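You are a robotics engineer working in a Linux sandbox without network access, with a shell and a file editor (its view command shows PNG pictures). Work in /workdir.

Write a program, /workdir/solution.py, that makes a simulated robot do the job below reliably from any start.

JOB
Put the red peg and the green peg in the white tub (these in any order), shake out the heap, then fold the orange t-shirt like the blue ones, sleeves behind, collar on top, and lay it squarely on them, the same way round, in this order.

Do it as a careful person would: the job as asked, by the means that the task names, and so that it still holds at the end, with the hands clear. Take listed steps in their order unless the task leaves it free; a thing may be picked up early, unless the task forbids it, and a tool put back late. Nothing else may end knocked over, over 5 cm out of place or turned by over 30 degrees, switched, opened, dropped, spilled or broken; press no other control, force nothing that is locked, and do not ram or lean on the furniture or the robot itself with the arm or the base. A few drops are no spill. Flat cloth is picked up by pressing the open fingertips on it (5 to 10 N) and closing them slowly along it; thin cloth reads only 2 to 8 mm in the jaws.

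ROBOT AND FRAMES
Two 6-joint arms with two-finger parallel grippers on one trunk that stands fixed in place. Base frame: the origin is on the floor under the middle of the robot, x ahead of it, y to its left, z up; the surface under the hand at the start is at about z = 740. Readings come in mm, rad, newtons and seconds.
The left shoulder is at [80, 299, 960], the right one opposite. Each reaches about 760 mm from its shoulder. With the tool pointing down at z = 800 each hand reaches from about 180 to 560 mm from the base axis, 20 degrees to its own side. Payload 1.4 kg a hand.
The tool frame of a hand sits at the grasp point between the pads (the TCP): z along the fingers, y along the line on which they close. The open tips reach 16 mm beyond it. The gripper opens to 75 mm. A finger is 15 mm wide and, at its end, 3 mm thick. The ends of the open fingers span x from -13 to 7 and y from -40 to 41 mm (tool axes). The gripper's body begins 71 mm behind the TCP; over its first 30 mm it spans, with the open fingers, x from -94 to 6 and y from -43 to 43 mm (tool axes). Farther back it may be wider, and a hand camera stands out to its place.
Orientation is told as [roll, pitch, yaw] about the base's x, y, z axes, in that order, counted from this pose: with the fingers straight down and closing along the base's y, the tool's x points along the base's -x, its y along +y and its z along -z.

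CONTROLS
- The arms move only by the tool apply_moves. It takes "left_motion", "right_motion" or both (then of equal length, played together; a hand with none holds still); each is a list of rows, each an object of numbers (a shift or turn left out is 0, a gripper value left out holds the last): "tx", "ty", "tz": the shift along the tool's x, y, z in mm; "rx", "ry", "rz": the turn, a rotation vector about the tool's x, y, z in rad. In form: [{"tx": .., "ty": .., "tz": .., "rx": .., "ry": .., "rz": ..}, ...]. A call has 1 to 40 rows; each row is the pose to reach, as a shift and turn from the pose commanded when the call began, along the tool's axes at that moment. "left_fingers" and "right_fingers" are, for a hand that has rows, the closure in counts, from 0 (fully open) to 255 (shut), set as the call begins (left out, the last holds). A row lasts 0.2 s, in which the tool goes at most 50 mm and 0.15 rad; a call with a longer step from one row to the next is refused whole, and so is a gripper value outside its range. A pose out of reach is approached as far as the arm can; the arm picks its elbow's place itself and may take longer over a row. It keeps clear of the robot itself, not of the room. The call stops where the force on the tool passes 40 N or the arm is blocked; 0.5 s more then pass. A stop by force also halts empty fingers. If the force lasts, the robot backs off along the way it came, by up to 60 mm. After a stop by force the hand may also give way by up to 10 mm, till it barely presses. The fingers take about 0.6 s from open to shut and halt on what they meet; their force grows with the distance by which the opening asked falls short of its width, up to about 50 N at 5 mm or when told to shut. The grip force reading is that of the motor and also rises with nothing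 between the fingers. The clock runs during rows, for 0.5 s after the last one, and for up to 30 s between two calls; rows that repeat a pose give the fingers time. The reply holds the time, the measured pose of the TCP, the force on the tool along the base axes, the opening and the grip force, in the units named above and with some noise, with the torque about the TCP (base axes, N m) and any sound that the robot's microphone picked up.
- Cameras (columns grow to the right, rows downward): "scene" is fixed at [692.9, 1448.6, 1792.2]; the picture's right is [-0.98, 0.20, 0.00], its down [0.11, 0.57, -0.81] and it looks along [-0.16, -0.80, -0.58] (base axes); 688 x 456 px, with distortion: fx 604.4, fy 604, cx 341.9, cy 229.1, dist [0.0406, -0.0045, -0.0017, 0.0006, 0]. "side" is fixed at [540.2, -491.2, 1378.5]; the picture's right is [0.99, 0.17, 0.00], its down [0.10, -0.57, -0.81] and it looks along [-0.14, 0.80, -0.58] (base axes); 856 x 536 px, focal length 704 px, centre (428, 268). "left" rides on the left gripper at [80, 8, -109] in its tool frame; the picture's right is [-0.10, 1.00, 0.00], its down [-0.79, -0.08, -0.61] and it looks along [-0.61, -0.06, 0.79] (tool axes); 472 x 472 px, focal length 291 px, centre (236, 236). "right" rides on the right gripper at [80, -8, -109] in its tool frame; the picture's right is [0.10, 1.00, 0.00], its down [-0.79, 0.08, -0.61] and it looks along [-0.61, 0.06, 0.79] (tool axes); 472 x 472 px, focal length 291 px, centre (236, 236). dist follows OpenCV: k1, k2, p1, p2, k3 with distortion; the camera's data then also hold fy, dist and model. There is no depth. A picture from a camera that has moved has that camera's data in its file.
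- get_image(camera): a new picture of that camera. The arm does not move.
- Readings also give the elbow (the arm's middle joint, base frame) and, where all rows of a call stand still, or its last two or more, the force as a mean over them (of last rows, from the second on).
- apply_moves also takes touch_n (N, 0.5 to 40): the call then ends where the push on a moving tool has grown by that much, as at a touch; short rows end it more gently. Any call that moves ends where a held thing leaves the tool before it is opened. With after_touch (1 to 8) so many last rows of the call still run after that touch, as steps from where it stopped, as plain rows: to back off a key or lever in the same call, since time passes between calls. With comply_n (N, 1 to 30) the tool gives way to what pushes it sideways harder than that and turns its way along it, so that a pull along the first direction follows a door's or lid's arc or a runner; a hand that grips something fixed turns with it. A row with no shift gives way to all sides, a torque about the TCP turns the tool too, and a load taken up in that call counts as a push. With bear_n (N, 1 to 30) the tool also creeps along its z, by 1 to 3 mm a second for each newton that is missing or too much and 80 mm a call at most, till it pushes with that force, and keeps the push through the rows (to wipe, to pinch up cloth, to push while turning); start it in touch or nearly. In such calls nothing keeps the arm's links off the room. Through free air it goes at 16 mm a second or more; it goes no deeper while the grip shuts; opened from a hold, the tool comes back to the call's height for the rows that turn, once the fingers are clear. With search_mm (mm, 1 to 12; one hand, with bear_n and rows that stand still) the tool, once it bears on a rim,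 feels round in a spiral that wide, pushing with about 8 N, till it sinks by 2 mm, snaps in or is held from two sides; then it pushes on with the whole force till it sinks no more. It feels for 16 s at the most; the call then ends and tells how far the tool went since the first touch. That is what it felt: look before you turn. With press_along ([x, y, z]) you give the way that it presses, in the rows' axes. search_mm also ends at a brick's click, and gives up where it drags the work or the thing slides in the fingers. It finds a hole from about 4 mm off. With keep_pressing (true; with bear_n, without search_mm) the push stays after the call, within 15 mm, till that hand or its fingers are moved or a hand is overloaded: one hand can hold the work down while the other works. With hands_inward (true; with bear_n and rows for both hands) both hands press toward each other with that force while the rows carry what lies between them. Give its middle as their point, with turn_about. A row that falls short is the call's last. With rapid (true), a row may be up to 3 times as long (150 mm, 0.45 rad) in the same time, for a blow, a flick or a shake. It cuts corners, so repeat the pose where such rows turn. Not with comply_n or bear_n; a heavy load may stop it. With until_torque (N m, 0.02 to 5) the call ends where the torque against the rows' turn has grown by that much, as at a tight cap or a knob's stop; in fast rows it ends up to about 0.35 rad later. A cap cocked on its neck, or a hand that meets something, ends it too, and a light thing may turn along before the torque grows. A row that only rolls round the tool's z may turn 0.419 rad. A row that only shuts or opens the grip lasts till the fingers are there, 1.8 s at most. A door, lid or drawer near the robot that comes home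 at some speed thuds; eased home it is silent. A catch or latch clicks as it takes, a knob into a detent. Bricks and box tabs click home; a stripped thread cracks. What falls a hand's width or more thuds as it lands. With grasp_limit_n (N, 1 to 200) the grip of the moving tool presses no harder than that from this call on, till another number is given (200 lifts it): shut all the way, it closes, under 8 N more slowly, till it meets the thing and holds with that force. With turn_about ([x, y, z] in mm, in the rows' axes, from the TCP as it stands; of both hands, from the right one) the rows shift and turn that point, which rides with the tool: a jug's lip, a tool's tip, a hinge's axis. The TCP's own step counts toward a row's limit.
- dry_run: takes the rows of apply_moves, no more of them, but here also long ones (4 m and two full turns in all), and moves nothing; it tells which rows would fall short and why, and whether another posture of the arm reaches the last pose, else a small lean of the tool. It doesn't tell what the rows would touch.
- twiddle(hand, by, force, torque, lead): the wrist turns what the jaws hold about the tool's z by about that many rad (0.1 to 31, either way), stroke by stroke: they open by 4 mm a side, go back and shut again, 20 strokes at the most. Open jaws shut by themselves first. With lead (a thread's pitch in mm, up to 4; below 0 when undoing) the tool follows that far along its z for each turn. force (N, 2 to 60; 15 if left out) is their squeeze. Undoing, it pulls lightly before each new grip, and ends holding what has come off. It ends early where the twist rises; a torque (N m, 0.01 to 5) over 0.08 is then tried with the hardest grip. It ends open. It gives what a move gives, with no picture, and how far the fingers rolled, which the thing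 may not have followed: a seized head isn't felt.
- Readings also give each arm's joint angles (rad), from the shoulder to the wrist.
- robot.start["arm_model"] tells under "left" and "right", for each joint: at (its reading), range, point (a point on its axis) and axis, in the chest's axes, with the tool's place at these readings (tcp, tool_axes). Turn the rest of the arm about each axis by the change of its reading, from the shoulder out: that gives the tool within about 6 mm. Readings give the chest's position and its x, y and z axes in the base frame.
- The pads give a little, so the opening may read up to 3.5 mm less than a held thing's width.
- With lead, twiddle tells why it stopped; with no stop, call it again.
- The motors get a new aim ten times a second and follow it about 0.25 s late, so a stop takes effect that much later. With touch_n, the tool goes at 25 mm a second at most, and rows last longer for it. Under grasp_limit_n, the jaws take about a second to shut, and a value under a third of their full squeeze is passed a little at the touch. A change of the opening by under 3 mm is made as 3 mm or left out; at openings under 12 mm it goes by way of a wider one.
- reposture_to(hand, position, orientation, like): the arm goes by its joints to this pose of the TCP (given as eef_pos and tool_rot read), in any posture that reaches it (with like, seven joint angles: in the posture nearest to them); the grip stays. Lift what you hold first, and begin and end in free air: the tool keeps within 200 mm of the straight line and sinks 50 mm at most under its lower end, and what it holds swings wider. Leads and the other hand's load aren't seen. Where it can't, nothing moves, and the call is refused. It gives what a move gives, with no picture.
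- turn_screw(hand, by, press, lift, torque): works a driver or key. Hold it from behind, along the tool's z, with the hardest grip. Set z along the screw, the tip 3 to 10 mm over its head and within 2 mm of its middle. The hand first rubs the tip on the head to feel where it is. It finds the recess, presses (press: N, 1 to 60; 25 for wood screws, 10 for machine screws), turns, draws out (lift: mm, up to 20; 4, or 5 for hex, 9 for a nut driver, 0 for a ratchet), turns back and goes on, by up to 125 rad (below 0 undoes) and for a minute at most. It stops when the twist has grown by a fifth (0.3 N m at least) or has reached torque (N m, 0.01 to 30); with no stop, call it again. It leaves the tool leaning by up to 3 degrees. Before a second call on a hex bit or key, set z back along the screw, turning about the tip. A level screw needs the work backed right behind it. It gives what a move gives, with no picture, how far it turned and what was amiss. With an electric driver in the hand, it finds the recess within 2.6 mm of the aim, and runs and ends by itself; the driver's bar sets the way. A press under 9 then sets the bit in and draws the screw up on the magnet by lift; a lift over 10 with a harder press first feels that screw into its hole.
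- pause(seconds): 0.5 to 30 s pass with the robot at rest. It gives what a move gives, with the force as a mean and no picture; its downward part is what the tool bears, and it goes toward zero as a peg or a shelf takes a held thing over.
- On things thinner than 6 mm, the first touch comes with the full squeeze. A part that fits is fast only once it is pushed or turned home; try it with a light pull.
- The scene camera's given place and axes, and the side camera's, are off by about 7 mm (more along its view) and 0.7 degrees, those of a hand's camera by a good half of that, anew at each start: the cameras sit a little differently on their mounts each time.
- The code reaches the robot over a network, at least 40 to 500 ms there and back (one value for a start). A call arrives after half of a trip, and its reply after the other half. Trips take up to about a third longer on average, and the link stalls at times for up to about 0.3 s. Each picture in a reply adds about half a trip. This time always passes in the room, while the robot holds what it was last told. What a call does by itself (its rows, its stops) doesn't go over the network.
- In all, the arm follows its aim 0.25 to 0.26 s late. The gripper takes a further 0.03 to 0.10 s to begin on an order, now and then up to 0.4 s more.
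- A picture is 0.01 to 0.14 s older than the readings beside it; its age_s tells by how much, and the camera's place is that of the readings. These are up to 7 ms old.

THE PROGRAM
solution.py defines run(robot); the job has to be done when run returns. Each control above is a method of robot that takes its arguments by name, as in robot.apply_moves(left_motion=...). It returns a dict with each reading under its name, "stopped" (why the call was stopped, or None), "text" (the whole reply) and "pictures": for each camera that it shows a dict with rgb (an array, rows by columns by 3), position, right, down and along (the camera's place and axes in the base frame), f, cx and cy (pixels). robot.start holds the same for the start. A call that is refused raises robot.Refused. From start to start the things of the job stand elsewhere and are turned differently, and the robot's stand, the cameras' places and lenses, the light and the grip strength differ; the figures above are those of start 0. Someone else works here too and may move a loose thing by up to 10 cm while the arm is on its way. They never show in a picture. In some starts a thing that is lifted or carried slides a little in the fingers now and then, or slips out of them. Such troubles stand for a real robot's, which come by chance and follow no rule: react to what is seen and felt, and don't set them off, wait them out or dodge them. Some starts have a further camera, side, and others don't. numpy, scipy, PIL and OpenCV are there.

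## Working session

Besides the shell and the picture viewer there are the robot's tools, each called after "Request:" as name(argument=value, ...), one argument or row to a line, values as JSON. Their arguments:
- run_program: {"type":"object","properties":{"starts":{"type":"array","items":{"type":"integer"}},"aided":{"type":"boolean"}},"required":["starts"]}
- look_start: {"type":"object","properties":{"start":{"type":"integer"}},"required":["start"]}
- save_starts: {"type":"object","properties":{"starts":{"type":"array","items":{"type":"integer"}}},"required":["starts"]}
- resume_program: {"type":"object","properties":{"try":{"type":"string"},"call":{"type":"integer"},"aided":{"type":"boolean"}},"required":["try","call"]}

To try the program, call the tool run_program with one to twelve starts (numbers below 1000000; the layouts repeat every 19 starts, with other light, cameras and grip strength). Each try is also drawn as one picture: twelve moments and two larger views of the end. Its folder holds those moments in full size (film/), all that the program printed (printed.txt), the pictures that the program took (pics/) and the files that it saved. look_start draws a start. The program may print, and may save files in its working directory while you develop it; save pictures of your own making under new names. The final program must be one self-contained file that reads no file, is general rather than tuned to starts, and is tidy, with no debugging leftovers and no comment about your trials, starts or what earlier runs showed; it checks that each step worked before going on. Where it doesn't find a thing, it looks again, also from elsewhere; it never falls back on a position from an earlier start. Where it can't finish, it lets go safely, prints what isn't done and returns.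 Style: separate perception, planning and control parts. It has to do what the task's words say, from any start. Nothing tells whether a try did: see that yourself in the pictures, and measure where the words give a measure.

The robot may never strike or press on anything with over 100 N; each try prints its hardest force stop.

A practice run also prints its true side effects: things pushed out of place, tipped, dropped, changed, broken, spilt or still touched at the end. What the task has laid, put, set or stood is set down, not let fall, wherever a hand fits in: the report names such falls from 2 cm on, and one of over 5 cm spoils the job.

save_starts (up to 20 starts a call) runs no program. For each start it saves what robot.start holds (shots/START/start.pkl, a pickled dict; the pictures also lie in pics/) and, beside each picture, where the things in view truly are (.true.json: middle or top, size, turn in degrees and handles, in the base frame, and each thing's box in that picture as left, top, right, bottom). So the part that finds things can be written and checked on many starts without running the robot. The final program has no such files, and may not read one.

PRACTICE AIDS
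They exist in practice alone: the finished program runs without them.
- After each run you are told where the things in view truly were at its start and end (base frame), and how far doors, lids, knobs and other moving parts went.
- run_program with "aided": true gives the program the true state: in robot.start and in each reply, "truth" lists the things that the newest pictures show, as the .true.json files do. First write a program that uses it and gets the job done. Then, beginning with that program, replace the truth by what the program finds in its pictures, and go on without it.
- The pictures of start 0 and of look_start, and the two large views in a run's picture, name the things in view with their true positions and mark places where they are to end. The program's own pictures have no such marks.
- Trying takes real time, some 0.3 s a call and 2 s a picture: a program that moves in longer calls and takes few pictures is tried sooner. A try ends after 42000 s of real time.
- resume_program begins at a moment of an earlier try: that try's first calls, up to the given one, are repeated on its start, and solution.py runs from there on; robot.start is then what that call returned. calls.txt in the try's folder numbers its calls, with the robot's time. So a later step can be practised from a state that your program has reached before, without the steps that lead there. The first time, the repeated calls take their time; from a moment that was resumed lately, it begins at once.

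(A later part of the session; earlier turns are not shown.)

```bash
cd /workdir && cat src/m_paths.py src/n_moves.py
```

```text
# ---------------------------------------------------------------- planning: postures and paths
KEEP_OUT = np.array([[[-100, -442, 780], [217, 442, 920]], [[-100, -45, 858], [45, 45, 2000]],
                     [[880, -2000, 0], [2000, 2000, 2500]], [[-2000, -2000, 0], [2000, -668, 2500]],
                     [[550, -2000, 1480], [2000, 2000, 2500]]], float)
HAND_CORNERS = np.array([[x, side * y, z] for x, y, z in ((-94, 43, -71), (-15, 62, -55), (108, 25, -98))
                         for side in (-1, 1)], float)
ARM_GAP, THING_HEIGHT = 8.0, 45.0
LEANS = np.radians(np.arange(-60.0, 106.0, 7.5))
ROW_TIME, ROW_SHIFT, ROW_TURN, RAPID_LOAD = 0.2, 49.0, 0.147, 2.75
QUICK, STEADY, GENTLE = 450.0, 250.0, 110.0


class Trouble(Exception):
    """A step could not be planned or did not go as planned."""


class Goal:
    """A place for the fingertips. The jaws close along the heading jaw, within slack; the fingers point by tilt
    toward that heading, within sway; all this is then rolled about that heading. With an offset (tool axes), the
    place is meant for that point of the hand."""

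    def __init__(self, point, jaw, slack=0.0, tilt=0.0, sway=0.0, lean=0.0, roll=0.0, offset=(0, 0, 0)):
        self.point, self.offset, self.lean, self.roll = vec(*point), vec(*offset), lean, roll
        self.jaw, self.slack, self.tilt, self.sway = jaw, slack, tilt, sway


def room_gap(hand, q):
    """The least distance from the arm to the trunk, the walls and the shelf."""
    centres, radii = hull_spheres(hand, q)
    centres = centres[..., 4:, None, :]
    outside = np.maximum(np.maximum(KEEP_OUT[:, 0] - centres, centres - KEEP_OUT[:, 1]), 0)
    return (np.linalg.norm(outside, axis=-1).min(-1) - radii[4:]).min(-1)


def floor_gap(model, q, things=()):
    """The least height of the gripper's body and camera over the table, or over things (middle, radius) on it."""
    tip, axes = model.pose(q)
    corners = tip[..., None, :] + (HAND_CORNERS - TIP) @ np.swapaxes(axes, -1, -2)
    heights = corners[..., 2] - TABLE_Z
    for middle, radius in things:
        heights = heights - THING_HEIGHT * (np.linalg.norm(corners[..., :2] - middle, axis=-1) < radius)
    return heights.min(-1)


def natural_jaw(hand, point):
    return heading_of(vec(*point[:2]) - BASE[hand][:2]) + np.pi / 2


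def spread_over(limit, step):
    return np.linspace(-limit, limit, 2 * int(np.ceil(limit / step)) + 1)


def postures(model, goal, flip, things):
    """Postures that reach a goal, with costs that favour upright ones with room around them."""
    choices = np.meshgrid(spread_over(goal.slack, 0.2), LEANS, spread_over(goal.sway, 0.25))
    slack, lean, sway = (values.ravel() for values in choices)
    axes = attitude(goal.jaw + flip + slack, lean, goal.tilt * np.cos(flip) + sway)
    axes = turn(-goal.roll * vec(*toward(goal.jaw), 0)) @ axes
    q = model.joints(goal.point - axes @ goal.offset, axes)
    room = joint_room(q)
    cost = 2 * slack ** 2 + 0.6 * (lean - goal.lean * np.cos(flip)) ** 2 + 1.5 * sway ** 2 + 8 * np.maximum(0.12 - room, 0) ** 2
    q, cost = q[room > 0.025], cost[room > 0.025]
    gap = np.minimum(room_gap(model.hand, q), room_gap(model.hand, q + model.offsets))
    gap = np.minimum(gap, floor_gap(model, q, things) - 6)
    cost += (np.maximum(16 - gap, 0) / 25) ** 2
    return q[gap > 3], cost[gap > 3]


def true_gap(models, left, right):
    """The gap between the arms, as they read and as they truly stand."""
    return np.minimum(arm_gap(left, right), arm_gap(left + models["left"].offsets, right + models["right"].offsets))


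def best_pair(models, choices, before):
    """The cheapest pair of postures in which, and on the way to which, the arms stay clear of each other."""
    kept = {}
    for hand, (q, cost) in choices.items():
        if before is not None:
            changes = (q - before[hand])[:, 3:]
            untwisted = np.abs(changes[:, 2]) < 2.0
            q, cost = q[untwisted], (cost + 0.25 * (changes ** 2).sum(1))[untwisted]
        order = np.argsort(cost)[:130]
        kept[hand] = q[order], cost[order]
    (left, left_cost), (right, right_cost) = kept["left"], kept["right"]
    total = left_cost[:, None] + right_cost
    for some in np.split(np.argsort(total, axis=None), [12, 200, 1000, 3000, 6000])[:5]:
        i, j = np.divmod(some, max(len(right), 1))
        clear = np.flatnonzero(arm_gap(left[i], right[j]) > ARM_GAP)[:150]
        for share in (1.0,) if before is None else (1.0, 0.67, 0.33):
            pair = [q if before is None else before[hand] + share * (q - before[hand])
                    for hand, q in zip(HANDS, (left[i[clear]], right[j[clear]]))]
            in_room = np.minimum(room_gap("left", pair[0]), room_gap("right", pair[1])) > -2
            clear = clear[in_room & (true_gap(models, *pair) > ARM_GAP * (1 if share == 1 else 0.4))]
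        if len(clear):
            return {"left": left[i[clear[0]]], "right": right[j[clear[0]]]}, total.flat[some[clear[0]]]
    return None, np.inf


def plan(models, start, goals, holding=False, things=()):
    """Postures for each hand's goals, and their cost. Either jaw may lead, unless the hands are holding."""
    flips = {hand: (0.0, np.pi) for hand in goals}
    for hand in goals if holding else ():
        flips[hand] = (np.pi * (models[hand].pose(start[hand])[1][:2, 1] @ toward(goals[hand][0].jaw) < 0),)
    known = functools.cache(lambda hand, index, flip: postures(models[hand], goals[hand][index], flip, things))
    count = min(len(own) for own in goals.values())
    best, least = None, np.inf
    for choice in itertools.product(*flips.values()):
        pairs, total = [start if holding else None], 0.0
        while len(pairs) <= count and total < least:
            choices = {hand: (start[hand][None], np.zeros(1)) for hand in HANDS}
            choices.update({hand: known(hand, len(pairs) - 1, flip) for hand, flip in zip(flips, choice)})
            pair, cost = best_pair(models, choices, pairs[-1])
            pairs, total = pairs + [pair], total + cost / count
        if total < least:
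            best, least = {hand: np.array([pair[hand] for pair in pairs[1:]]) for hand in goals}, total
    return best, least


def part_of(steps, start, stop=None):
    return {hand: q[start:stop] for hand, q in steps.items()}


def row_load(hand, q):
    """The longest step between rows, as a share of what a plain row may take."""
    tcp, axes = forward(hand, q)
    turns = rotvec_of(np.swapaxes(axes[:-1], -1, -2) @ axes[1:])
    return max(np.linalg.norm(np.diff(tcp, axis=0), axis=1).max() / ROW_SHIFT,
               np.linalg.norm(turns, axis=1).max() / ROW_TURN)


class Path:
    """Joint angles of both arms, row by row, and the rows in which the hands press down or pull apart."""

    def __init__(self, models, start):
        self.models = models
        self.rows = {hand: np.array([start[hand]]) for hand in HANDS}
        self.presses = {hand: {} for hand in HANDS}
        self.pulls = {0: 0.0}

    def through(self, steps, speed, straight=True, ease=True, rows=0):
        """Goes on through the postures, at a speed or in so many rows; with straight, along the lines between them."""
        count = max(len(q) for q in steps.values())
        keys = {hand: np.vstack([q[-1], steps.get(hand, [q[-1]] * count)]) for hand, q in self.rows.items()}
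        tips = {hand: self.models[hand].pose(q)[0] for hand, q in keys.items()}
        legs = np.max([np.maximum(np.linalg.norm(np.diff(tips[hand], axis=0), axis=1),
                                  speed / 1.8 * np.abs(np.diff(keys[hand], axis=0)).max(1)) for hand in HANDS], 0)
        marks = np.r_[0, np.cumsum(legs + 1e-3)]
        for number in itertools.count(rows or int(np.ceil(marks[-1] / speed / ROW_TIME))):
            time = np.linspace(0, 1, number + 1)
            way = marks[-1] * (time - ease * 0.1 * np.sin(2 * np.pi * time))
            added = {hand: blend(way, marks, keys[hand]) for hand in HANDS}
            if straight:
                added = self.straightened(added, {hand: blend(way, marks, tips[hand]) for hand in steps})
            if number > 80 or all(row_load(hand, q) < RAPID_LOAD for hand, q in added.items()):
                self.rows = {hand: np.vstack([self.rows[hand], q[1:]]) for hand, q in added.items()}
                return self

    def straightened(self, rows, tips):
        """Rows with the fingertips at the given points, save for giving way to the trunk and to each other."""
        for _ in range(3):
            rows = {**rows, **{hand: self.bent(hand, rows[hand], points) for hand, points in tips.items()}}
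            crowding = np.maximum(2 - true_gap(self.models, rows["left"], rows["right"]), 0)
            nearness = {hand: np.maximum(1 - room_gap(hand, rows[hand]), 0) for hand in tips}
            if not crowding.any() and not np.any(list(nearness.values())):
                break
            wrists = {hand: links(hand, q)[0][3] for hand, q in rows.items()}
            for hand in tips:
                apart = (wrists[hand] - wrists[OTHER[hand]]) * (1, 1, 0)
                tips[hand] += 0.6 * crowding[:, None] * apart / np.linalg.norm(apart, axis=1, keepdims=True)
                tips[hand][:, 0] += nearness[hand]
        return rows

    def bent(self, hand, q, tips):
        """The postures, changed a little so that the fingertips are at the given points."""
        ease = vec(1, 1, 1, 0.3, 0.3, 0)
        low, high = np.minimum(JOINT_LOW + 0.02, q.min(0)), np.maximum(JOINT_HIGH - 0.02, q.max(0))
        for _ in range(5):
            slopes = self.models[hand].slopes(q) * ease[:, None]
            miss = tips - self.models[hand].pose(q)[0]
            pull = np.linalg.solve(np.swapaxes(slopes, 1, 2) @ slopes + 300 * np.eye(3), miss[..., None])
            q = np.clip(q + ease * (slopes @ pull)[..., 0], low, high)
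        return q

    def wait(self, number):
        self.rows = {hand: np.vstack([rows] + [rows[-1]] * number) for hand, rows in self.rows.items()}
        return self

    def press(self, hands, newtons, number):
        """Stays in place and presses. The push grows a little, as still rows would wait for the fingers."""
        for hand in hands:
            self.presses[hand].update({len(self.rows[hand]) + i: newtons + 0.1 * (i + 1) for i in range(number)})
        return self.wait(number)

    def pull(self, newtons):
        """The hands pull apart with this force by the present row."""
        self.pulls[len(self.rows["left"]) - 1] = newtons
        return self

    def force(self, hand, index):
        here, there = (self.models[name].pose(self.rows[name][index])[0] for name in (hand, OTHER[hand]))
        pull = np.interp(index, list(self.pulls), list(self.pulls.values()))
        return pull * unit(here - there) - self.presses[hand].get(index, 0.0) * UP

    def crowding(self, way):
        """How much nearer than wanted a way (stops, hands, joints) comes to the room, the table or the other arm."""
        rows = np.vstack([np.linspace(a, b, 16) for a, b in itertools.pairwise(way)])
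        gaps = [(true_gap(self.models, rows[:, 0], rows[:, 1]), 12)]
        for index, (hand, model) in enumerate(self.models.items()):
            q = rows[:, index]
            gaps += [(room_gap(hand, q), 10), (np.minimum(model.pose(q)[0][:, 2] - TABLE_Z, floor_gap(model, q)), 60)]
        return sum(max(min(wanted, gap[0] - 2, gap[-1] - 2) - gap.min(), 0) for gap, wanted in gaps)

    @staticmethod
    def ways(here, there):
        """The direct way, one arm after the other, and then ever wider detours."""
        moving = np.abs(there - here).max(1, keepdims=True) > 1e-6
        yield np.array([here, there])
        yield np.array([here, [here[0], there[1]], there])
        yield np.array([here, [there[0], here[1]], there])
        chance = np.random.default_rng(0)
        for width in np.linspace(0.3, 1.5, 150):
            stops = here + np.sort(chance.random((2, 2, 1)), axis=0) * (there - here)
            detour = chance.normal((-0.1, -0.1, -0.15, 0, 0, 0), (0.15, 0.15, 0.2, 0.2, 0.25, 0.3), (2, 6))
            stops = np.where(moving, np.clip(stops + width * detour, JOINT_LOW + 0.03, JOINT_HIGH - 0.03), stops)
            yield np.array([here, *stops, there])

    def travel(self, steps, speed=QUICK):
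        """Goes to the first of the postures through free air, by the first way that is clear."""
        here = np.array([self.rows[hand][-1] for hand in HANDS])
        there = np.array([steps[hand][0] if hand in steps else self.rows[hand][-1] for hand in HANDS])
        best, least = None, 10.0
        for way in self.ways(here, there):
            crowding = self.crowding(way)
            if crowding < least:
                best, least = way, crowding
            if least == 0:
                break
        if best is None:
            raise Trouble("no clear way for the arms")
        return self.through({hand: best[1:, HANDS.index(hand)] for hand in steps}, speed, straight=False)


# ---------------------------------------------------------------- planning: where to take the shirt and how to move it
PINCH_OPENING, PINCH_INSET = 44.0, 12.0
LAY_START_X, LAY_END_X, SHAKE_X, TRAIL_X, STRIP_X = 725.0, 298.0, 470.0, 400.0, 480.0
SHAKE_HEIGHT, SHAKE_STROKE = 510.0, 95.0
Grip = collections.namedtuple("Grip", "tip part")


def over(place, height):
    return vec(*place, TABLE_Z + height)


def pinch_goal(tip, inset, slack=np.pi / 2, height=0.0):
    return Goal(over(tip.middle - inset * toward(tip.heading), height + 1), tip.heading, slack)


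def cross(a, b):
    return a[..., 0] * b[..., 1] - a[..., 1] * b[..., 0]


def is_sideways(a, b):
    return a[0] * b[0] > 100 ** 2 and abs(a[1] - b[1]) > 150


def opening_value(a, b):
    """How well the shirt hangs open between two points of its pattern."""
    along = (PATTERN_POINTS - a) @ unit(b - a)
    below = (cross(unit(b - a), PATTERN_POINTS - a) > 0).mean()
    beside = ((along < -20) | (along > np.linalg.norm(b - a) + 20)).mean()
    return max(below, 1 - below) - 0.6 * beside + 0.3 * is_sideways(a, b)


def holds_on(cloth, layout, pile):
    """Places on the outline by which to take the shirt, each with a cost."""
    holds = cloth.corners()[:8]
    for side in (1, -1) if layout.is_known else ():
        distances = np.linalg.norm(cloth.outline - layout.place_folded(SLEEVE_TOP * (side, 1)), axis=1)
        if distances.min() < 18:
            holds.append((cloth.tip_at(cloth.outline[distances.argmin()]), 0.27))
    return [(tip, cost) for tip, cost in holds if cloth.is_clear(tip.middle) and pile.outside(tip.middle) > 25]


def first_holds(cloth, pile):
    """Pinches by which one hand can lift the shirt: on the pile if it lies there, or else at its corners."""
    if cloth.covers([pile.middle])[0]:
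        places = pile.place([(-50, -55), (50, -55), (-50, 60), (50, 60), (0, 0)])
        return [pinch_goal(Spot(place, pile.angle), 0, height=PILE_Z - TABLE_Z + 4) for place in places[cloth.covers(places)]]
    tips = [tip for tip, _ in cloth.corners()] + [cloth.farthest_from(place) for place in (vec(900, 0), pile.middle)]
    tips.sort(key=lambda tip: not cloth.is_clear(tip.middle))
    return [pinch_goal(tip, PINCH_INSET, 1.0) for tip in tips if pile.outside(tip.middle) > 40]


def grip_choices(cloth, layout, pile):
    """A hold for each hand by which to lift the shirt, the most promising choices first."""
    ranked = []
    for (a, cost_a), (b, cost_b) in itertools.permutations(holds_on(cloth, layout, pile), 2):
        apart = a.middle - b.middle
        if np.linalg.norm(apart) < 130 or unit(apart)[1] < -0.4:
            continue
        if layout.is_known:
            (part_a, alone_a), (part_b, alone_b) = layout.part_at(a.middle), layout.part_at(b.middle)
            value = opening_value(part_a, part_b) + 0.25 * (int(alone_a) + int(alone_b)) - 0.8 * (cost_a + cost_b)
            keeps_face = cross(part_b - part_a, PATTERN_MIDDLE - part_a) > 0
            value += 0.2 * (layout.front_up(cloth) == keeps_face) + (a.middle[0] + b.middle[0]) / 8000
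            value -= 0.4 * (max(layout.beyond(a.middle), layout.beyond(b.middle)) < 80)
        else:
            part_a = part_b = None
            far = max(layout.beyond(a.middle), layout.beyond(b.middle))
            value = (np.linalg.norm(apart) + 1.5 * far) / 500 - 2 * (cost_a + cost_b)
        ranked.append((value + 0.05 * unit(apart)[1], {"left": Grip(a, part_a), "right": Grip(b, part_b)}))
    return [grips for _, grips in sorted(ranked, key=lambda entry: -entry[0])]


class Spread:
    """The shirt is held up between both hands, shaken, and drawn onto the table toward the robot."""

    def __init__(self, grips, lane):
        self.tips = {hand: grip.tip for hand, grip in grips.items()}
        left, right = (grips[hand].part for hand in HANDS)
        self.span, self.centre, self.leads = 455.0, lane, dict.fromkeys(HANDS, 0.0)
        if left is not None:
            self.span = np.linalg.norm(left - right) - 40
            self.centre -= (PATTERN_MIDDLE - (left + right) / 2) @ unit(left - right)
        if left is not None and is_sideways(left, right):
            self.leads = {hand: np.clip(SIDE[hand] * (abs(left[0]) - abs(right[0])), 0, 56) for hand in HANDS}
            self.span = abs(left[1] - right[1]) - 25
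            self.centre = lane - (PATTERN_MIDDLE - (left + right) / 2)[1] * np.sign(left[1] - right[1])
        swing = wrap(np.pi / 2 - heading_of(self.tips["left"].middle - self.tips["right"].middle))
        self.jaws = {hand: np.pi * round((tip.heading + swing) / np.pi) for hand, tip in self.tips.items()}

    def goal(self, hand, x, height, sway):
        return Goal(over((x, self.centre + SIDE[hand] * self.span / 2), height), self.jaws[hand], 1.6, sway=sway)

    def lifting(self, hand):
        """Half way up, the top and the bottom of the shake."""
        tip = self.tips[hand]
        top, low = (self.goal(hand, SHAKE_X, SHAKE_HEIGHT + self.leads[hand] - dip, 0.75) for dip in (0, SHAKE_STROKE))
        place = 0.6 * tip.middle + 0.4 * top.point[:2]
        return [Goal(over(place, 220), 0.6 * tip.heading + 0.4 * top.jaw, 1.6, sway=0.5), top, low]

    def laying(self, hand):
        lead = self.leads[hand]
        return [self.goal(hand, LAY_START_X, 410 + lead, 1.5), self.goal(hand, 540, 220 + lead, 0.5),
                self.goal(hand, 395 - 0.4 * lead, 80 + 0.7 * lead, 0.25), self.goal(hand, LAY_END_X - lead, 20, 0.5)]


def trail_goals(hand, place, lane):
    """One hand lifts the shirt, shakes it, and draws it out along the table toward its own side."""
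    side = SIDE[hand]
    points = [over(0.6 * place + 0.4 * vec(TRAIL_X, lane), 280), over((TRAIL_X + 20, lane), 590),
              over((TRAIL_X + 20, lane), 590 - SHAKE_STROKE), over((TRAIL_X, lane - 190 * side), 500),
              over((TRAIL_X, lane + 215 * side), 110)]
    return [Goal(point, natural_jaw(hand, point), 0.6) for point in points]


def strip_frames(side, pile):
    """Places for the shirt with its sides tucked in that keep off the pile, those easiest to reach first."""
    rim = list(itertools.product((-100, 100), np.linspace(-225, 225, 16)))
    for y, x, degrees in itertools.product((40, 20, 0, -20, -40), (472, 490, 455), (38, 31, 45)):
        strip = Frame(vec(x, -side * y), side * np.radians(degrees) + np.pi / 2)
        if pile.outside(strip.place(rim)).min() > 5:
            yield strip


def tuck_goals(cloth, frame, width, strip):
    """Both hands lift the shirt by the ends of its near fold line, so that the near sleeve hangs behind.

    They lay the far sleeve down going outward, and the body over it coming back."""
    side = near_side(frame)
    u = side * (width / 2 + 3)
    top, bottom = cloth.extent(frame, u)
    ends = vec(top + 15, bottom - 14)[::side]
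    outward, turned = (heading_of(-side * axes[:, 0]) for axes in (frame.axes, strip.axes))
    turned = outward + wrap(turned - outward)
    track = [(65, 300, 0), (-width / 2, 175, 0), (35 - width / 2, 145, 0), (15, 80, 0.4), (1.5 * width - 190, 22, 0.8)]
    goals = {}
    for hand, v in zip(HANDS, ends):
        place = frame.place((u, v))
        goals[hand] = [Goal(over(place, 1), outward, 0.2), Goal(over(place + (25, 0), 335), outward, 0.2, sway=0.5)]
        goals[hand] += [Goal(over(strip.place((side * across, v - ends.mean())), height), turned, 0.2, tilt, 0.5)
                        for across, height, tilt in track]
    return goals


def fold_goal(hand, half, frame, height, **freedom):
    """The goal of one of the hands that hold the strip side by side, about a frame's origin."""
    side = SIDE[hand]
    return Goal(over(frame.place((side * half, 0)), height), frame.collar_heading, lean=0.1 + 0.3 * side, **freedom)


def middle_goals(line, half):
    """A pinch for each hand on the line across the strip's middle."""
    return {hand: [fold_goal(hand, half, line, 1, slack=0.1)] for hand in HANDS}


class Carry:
    """Both hands lift the strip by its middle, which folds it, and lay it on the pile from the collar end on.

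    The hands roll toward each other once they hold, which keeps the tucked sides from spreading. Where the left arm
    is too short to hang the strip over the far end of the pile, a swing takes it the rest of the way."""

    CLEAR, TOP, STRETCH = 250.0, PILE_Z - TABLE_Z, 768.0

    def __init__(self, line, half, target, ease):
        self.left_hand, self.ease = half * target.axes[:, 0] - BASE["left"][:2], ease
        ahead, outward = toward(target.collar_heading), unit(target.place((0, -60)) + self.left_hand)
        tilt = np.arcsin(np.clip(ahead @ outward / 0.92, 0.3, 0.98))
        hang = target.place((0, 37 * (tilt - 0.5) - TUNE["land"]))
        far = self.drawn_in(hang, self.CLEAR, unit(ahead + outward))
        short = np.linalg.norm(hang - far)
        self.swing = np.clip(TUNE["throw"] * short, 60, 145) if short > 15 else 0.0
        start, middle = far - self.swing * unit(ahead + outward), line.origin
        stops = [(middle, 0, self.CLEAR - self.TOP, 0.25, 1), ((middle + start) / 2 - (25, 0), 0.8, self.CLEAR, tilt, 1),
                 (start, 1, self.CLEAR, tilt, 1), (far, 1, self.CLEAR - (15 if self.swing else 42), tilt, 1)]
        for v, height, share in ((-55, 168, 1), (24, 106, 0.8), (72, 52, 0.4), (TUNE["end"], 22 + ease / 2, 0)):
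            stops.append((self.drawn_in(target.place((0, v)), height, outward), 1, height, 0.7 + share * (tilt - 0.7), share))
        self.goals = middle_goals(line, half)
        for (place, turned, height, tilt, share), hand in itertools.product(stops, HANDS):
            frame = Frame(place, line.angle + turned * wrap(target.angle - line.angle))
            self.goals[hand].append(fold_goal(hand, half, frame, self.TOP + height, slack=0.6, tilt=tilt, sway=0.75,
                                              roll=TUNE["roll"] * share * SIDE[hand]))

    def drawn_in(self, place, height, way):
        """A place over the pile, moved back against a way as far as the left arm's length demands."""
        places = place - np.arange(0.0, 200.0, 2.0)[:, None] * way
        lengths = np.hypot(np.linalg.norm(places + self.left_hand, axis=1) - SHOULDER_OUT, PILE_Z + height - BASE["left"][2])
        return places[np.argmax(lengths < self.STRETCH - self.ease * (1 - height / 320))]
```

```bash
cd /workdir && cat src/r_rig.py src/s_job.py
```

```text
# ---------------------------------------------------------------- control: the robot
JOINT_STIFFNESS = vec(80e3, 80e3, 80e3, 10e3, 10e3, 10e3)
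JOINT_STICKING = vec(0.0035, 0.009, 0.008, 0.006, 0.007, 0.006)
JOINT_BIAS = vec(0.0, 0.004, -0.002, 0.0, 0.0, 0.0)


class Rig:
    """Plays paths and takes pictures, keeping track of what each arm was last told."""

    def __init__(self, robot):
        self.robot = robot
        self.reading = robot.start
        self.models = {hand: ArmModel(hand) for hand in HANDS}
        self.lead = {hand: np.zeros(6) for hand in HANDS}
        self.aim, self.told, self.things, self.unsure = {}, {}, {}, set()
        self.lose_track(HANDS)

    def joints(self, hand):
        return np.delete(self.reading[f"{hand}_joint angles"], 2)

    def tip(self, hand):
        return self.models[hand].pose(self.joints(hand))[0]

    def aimed_tip(self, hand):
        return self.models[hand].pose(self.aim[hand])[0]

    def jaw(self, hand):
        return heading_of(self.models[hand].pose(self.aim[hand])[1][:, 1])

    def width(self, hand):
        return self.reading[f"{hand}_width"]

    def force(self, hand):
        return vec(*self.reading[f"{hand}_force"])

    def path(self):
        return Path(self.models, self.aim)

    def reaches(self, hand, goal):
        return any(len(postures(self.models[hand], goal, flip, self.things.values())[0]) for flip in (0, np.pi))

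    def try_plan(self, goals, holding=False):
        return plan(self.models, self.aim, goals, holding, tuple(self.things.values()))

    def plan(self, goals, holding=False):
        steps, _ = self.try_plan(goals, holding)
        if steps is None:
            raise Trouble("a place is out of reach")
        return steps

    def orders(self, hand, path):
        """The joint angles to ask for: ahead of the path by what friction and its forces take."""
        rows, lead = path.rows[hand], self.lead[hand]
        orders = [self.told[hand]]
        for index in range(1, len(rows)):
            lead[:] = np.clip(lead + 2 * (rows[index] - rows[index - 1]), -JOINT_STICKING, JOINT_STICKING)
            give = self.models[hand].slopes(rows[index]) @ path.force(hand, index) / JOINT_STIFFNESS
            orders.append(np.clip(rows[index] + lead + JOINT_BIAS + give, JOINT_LOW + 0.012, JOINT_HIGH - 0.012))
        return np.array(orders)

    def play(self, path, openings=None, **options):
        """Plays a path, setting the openings (mm) as it begins."""
        openings = openings or {}
        hands = [hand for hand, rows in path.rows.items() if hand in openings or np.ptp(rows, axis=0).max() > 1e-6]
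        orders = {hand: self.orders(hand, path) for hand in hands}
        for first in range(0, len(path.rows["left"]) - 1 if hands else 0, 40):
            order = dict(options)
            for hand in hands:
                q = orders[hand][first:first + 41]
                tcp, axes = forward(hand, q)
                steps = np.c_[(tcp[1:] - tcp[0]) @ axes[0], rotvec_of(axes[0].T @ axes[1:])]
                order[f"{hand}_motion"] = [dict(zip(("tx", "ty", "tz", "rx", "ry", "rz"), row)) for row in steps.tolist()]
                if hand in openings:
                    order[f"{hand}_fingers"] = round(255 * (1 - min(openings[hand] / FULL_OPENING, 1)))
                if row_load(hand, q) > 1:
                    order["rapid"] = True
            try:
                self.reading = self.robot.apply_moves(**order)
            except self.robot.Refused as refusal:
                raise Trouble(f"a move was refused: {refusal}") from refusal
            stopped = self.reading["stopped"]
            shortfalls = [float(mm) for mm in re.findall(r"short by ([\d.]+) mm", self.reading["text"])]
            if stopped or max(shortfalls, default=0) > 30:
                self.lose_track(hands)
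                raise Trouble(stopped or "a move fell short")
            self.unsure.update(hands if shortfalls else ())
            self.aim.update({hand: path.rows[hand][first:first + 41][-1] for hand in hands})
            self.told.update({hand: orders[hand][first:first + 41][-1] for hand in hands})
            self.check_arrival(hands, 45 if shortfalls else 110)

    def check_arrival(self, hands, within):
        if any(np.linalg.norm(self.tip(hand) - self.aimed_tip(hand)) > within for hand in hands):
            self.lose_track(hands)
            raise Trouble("a hand did not get to its place")

    def lose_track(self, hands):
        for hand in hands:
            self.aim[hand] = self.told[hand] = self.joints(hand)
        self.unsure.update(hands)

    def settle(self, hands=HANDS):
        """In free air, gives an arm its aim anew as an absolute pose where a stop has left it in doubt."""
        for hand in sorted(self.unsure.intersection(hands)):
            tcp, axes = forward(hand, self.told[hand])
            angles = Rotation.from_matrix(axes @ TOOL_DOWN).as_euler("xyz")
            try:
                self.reading = self.robot.reposture_to(hand=hand, position=tcp.tolist(), orientation=angles.tolist(),
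                                                       like=np.insert(self.told[hand], 2, 0).tolist())
            except self.robot.Refused:
                self.lose_track([hand])
            else:
                self.unsure.discard(hand)
                self.check_arrival([hand], 0 if self.reading["stopped"] else 30)

    def travel(self, steps, openings=None, speed=QUICK):
        self.play(self.path().travel(steps, speed), openings)
        self.settle(steps)

    def moved(self, hand, q, shift):
        """A posture like q, with the fingertips shifted."""
        tip, axes = self.models[hand].pose(q)
        exact = self.models[hand].joints(tip + shift, axes)
        return exact[None] if joint_room(exact) > 0.02 else self.path().bent(hand, q[None], tip + shift)

    def shifted(self, shifts):
        return {hand: self.moved(hand, self.aim[hand], shift) for hand, shift in shifts.items()}

    def backed_off(self, steps, height):
        """The first of the postures, raised: along leaning fingers, or in another way where that leaves no room."""
        def room(choice):
            both = {**self.aim, **{hand: q[0] for hand, q in zip(steps, choice)}}
            gaps = [room_gap(hand, both[hand]) for hand in steps] + [true_gap(self.models, both["left"], both["right"])]
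            return np.minimum(gaps, 3).sum()

        choices = []
        for hand, q in steps.items():
            back = UP - self.models[hand].pose(q[0])[1][:, 2]
            ways = back / max(back[2], 1), UP, vec(0.25, 0, 1), vec(-0.25, 0, 1), vec(0, 0.3 * SIDE[hand], 1)
            choices.append([self.moved(hand, q[0], way * height) for way in ways])
        return dict(zip(steps, max(itertools.product(*choices), key=room)))

    def grip(self, openings, rows=1, newtons=0.0, **options):
        self.play(self.path().press(openings, newtons, rows), openings, **options)

    def look(self, camera):
        picture = self.robot.get_image(camera=camera)["pictures"][camera]
        if camera not in HANDS:
            view = View(camera, picture)
        else:
            view = self.models[camera].view(picture, self.joints(camera))
            if self.models[camera].hidden is not None:
                view.hidden = self.models[camera].hidden_at(self.width(camera))
        for hand in HANDS:
            if hand != camera:
                view.hide(*hull_spheres(hand, self.joints(hand) + self.models[hand].offsets))
        return view


# ---------------------------------------------------------------- control: looking around, and the pegs
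OVERVIEW = vec(0.8, -0.44, 1.48, 1.4, 1.9, -1.9)
CALIBRATION_POSTURES = np.array([[0.35, 0.24, 1.44, 1.46, 1.57, 0.0], [0.54, -0.02, 2.19, 0.57, 1.72, 0.34],
                                 [0.23, 0.02, 1.25, 1.48, 1.28, 0.46], [0.39, 0.06, 1.17, 1.44, 1.47, -0.19],
                                 [0.4, 0.39, 1.28, 1.47, 1.57, -1.17], [0.55, -0.1, 1.37, 1.42, 1.75, -0.71],
                                 OVERVIEW])
OPEN = {hand: FULL_OPENING for hand in HANDS}


class Lookout:
    """Moves the hand cameras to where they see."""

    def __init__(self, rig):
        self.rig, self.first_views = rig, []

    def calibrate(self):
        rig, views = self.rig, self.first_views
        views += [rig.models[hand].view(rig.robot.start["pictures"][hand], rig.joints(hand)) for hand in HANDS]
        for postures_seen in (CALIBRATION_POSTURES, CALIBRATION_POSTURES - vec(0.15, 0, 0, 0, 0, 0)):
            for q in postures_seen:
                rig.play(rig.path().travel({hand: [q] for hand in HANDS}).wait(1), OPEN)
                rig.settle()
                views += [rig.look(hand) for hand in HANDS]
            if Calibration(rig.models, views).run() > 0.8:
                break

    def overview(self, openings=None):
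        self.rig.travel({hand: [OVERVIEW] for hand in HANDS}, openings)
        return [self.rig.look(hand) for hand in HANDS]

    def look_at(self, hand, place, distance):
        offset = CAMERA_PLACE[hand] + distance * vec(-0.29, 0, 0.957) - TIP
        goal = Goal(over(place, 0), natural_jaw(hand, place), 1.5, offset=offset)
        self.rig.travel(self.rig.plan({hand: [goal]}))
        return self.rig.look(hand)

    def search(self, finder, what, hand, distance, hint=None):
        """Looks from one place after another until a finder's thing shows, and shows again from straight above.

        Returns the thing and that last view."""
        def guesses():
            if hint is not None:
                yield hint
            for views in (lambda: self.first_views, lambda: self.overview(), lambda: [self.rig.look("scene")]):
                found = finder(views())
                if found is not None:
                    yield found.middle
            yield from (vec(x, y * SIDE[hand]) for x in (480, 380) for y in (380, 240, 480, 100))

        for place in guesses():
            for _ in range(2):
                view = self.look_at(hand, place, distance)
                found = finder([view])
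                if found is None or np.linalg.norm(found.middle - place) < 70:
                    break
                place = found.middle
            if found is not None:
                return found, view
        raise Trouble(f"the {what} was not found")


class PegWork:
    """Sets the pegs down side by side in the tub."""

    HAND = "left"
    HOVER_Z, GRASP_Z = TABLE_Z + 85, TABLE_Z + 4
    OPENING, SLOT = 42.0, 14.0

    def __init__(self, rig, lookout):
        self.rig, self.lookout = rig, lookout
        self.tub, self.carrying = None, False

    def stow(self, colours):
        """Goes on until all the pegs are seen in the tub."""
        trouble = Trouble("a peg does not stay in the tub")
        for _ in range(10):
            try:
                if self.advance(colours):
                    return
            except Trouble as mishap:
                trouble = mishap
                self.recover()
        raise trouble

    def advance(self, colours):
        """Looks into the tub and fetches a peg that is missing there. Returns whether none was."""
        tub, view = self.lookout.search(find_tub, "tub", self.HAND, 330, self.tub)
        self.tub = tub.middle
        self.rig.things["tub"] = (self.tub, TUB_RADIUS + 20)
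        seen = {colour: find_peg([view], colour) for colour in colours}
        inside = {colour: peg for colour, peg in seen.items() if peg and np.linalg.norm(peg.middle - self.tub) < TUB_RADIUS - 8}
        missing = [colour for colour in colours if colour not in inside]
        if missing and not self.carrying:
            colour = missing[0]
            finder = functools.partial(find_peg, colour=colour)
            self.pick(colour, seen[colour] or self.lookout.search(finder, f"{colour} peg", self.HAND, 330)[0])
        if missing:
            self.place(next(iter(inside.values()), None))
        return not missing

    def holds(self):
        return 6 < self.rig.width(self.HAND) < 32

    def recover(self):
        """Takes the hand up; it keeps a peg that it still carries."""
        rig, hand = self.rig, self.HAND
        self.carrying = self.carrying and self.holds()
        with contextlib.suppress(Trouble):
            rise = rig.shifted({hand: max(self.HOVER_Z - rig.tip(hand)[2], 5) * UP})
            rig.play(rig.path().through(rise, GENTLE))
            rig.settle()
            if not self.carrying:
                rig.grip({hand: self.OPENING}, grasp_limit_n=200)

    def pick(self, colour, peg):
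        rig, hand = self.rig, self.HAND
        for _ in range(4):
            jaw = peg.heading + np.pi / 2
            steps = rig.plan({hand: [Goal((*peg.middle, z), jaw, 0.6, sway=0.17) for z in (self.HOVER_Z, self.GRASP_Z)]})
            rig.travel(steps, {hand: self.OPENING})
            before, peg = peg, find_peg([rig.look(hand)], colour)
            if peg is None:
                raise Trouble(f"the {colour} peg is no longer there")
            if np.linalg.norm(peg.middle - before.middle) < 8 and abs(np.sin(peg.heading - before.heading)) < 0.2:
                break
        down = rig.path().bent(hand, steps[hand][1:], vec(*peg.middle, self.GRASP_Z))
        rig.play(rig.path().through({hand: down}, GENTLE))
        self.level_with(self.GRASP_Z)
        rig.grip({hand: 0}, rows=5, grasp_limit_n=20)
        self.carrying = self.holds()
        if not self.carrying:
            rig.grip({hand: self.OPENING})
            raise Trouble(f"the {colour} peg was missed")
        rig.play(rig.path().through(rig.shifted({hand: 80 * UP}), STEADY))

    def place(self, neighbour):
        rig, hand = self.rig, self.HAND
        jaw = natural_jaw(hand, self.tub)
        if neighbour is not None:
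            jaw = neighbour.heading + np.pi / 2
            jaw += np.pi * (toward(jaw) @ (neighbour.middle - self.tub) > 0)
        self.tub = self.lookout.search(find_tub, "tub", hand, 300, self.tub)[0].middle
        slot = self.tub + self.SLOT * toward(jaw)
        rest = self.GRASP_Z + TUB_FLOOR
        steps = rig.plan({hand: [Goal((*slot, z), jaw, 0.6, sway=0.17) for z in (self.HOVER_Z, rest)]})
        rig.play(rig.path().travel(steps, STEADY).wait(1).through(part_of(steps, 1), GENTLE))
        if not self.holds():
            raise Trouble("the peg has left the fingers")
        self.level_with(rest)
        self.carrying = False
        rig.grip({hand: rig.width(hand) + 12}, grasp_limit_n=200)
        rig.play(rig.path().through(part_of(steps, 0, 1), GENTLE))

    def level_with(self, z):
        """Makes up for the soft joints where they have left the fingertips too high."""
        high = self.rig.tip(self.HAND)[2] - z
        if high > 2:
            self.rig.play(self.rig.path().through(self.rig.shifted({self.HAND: -min(high, 7) * UP}), GENTLE))
```

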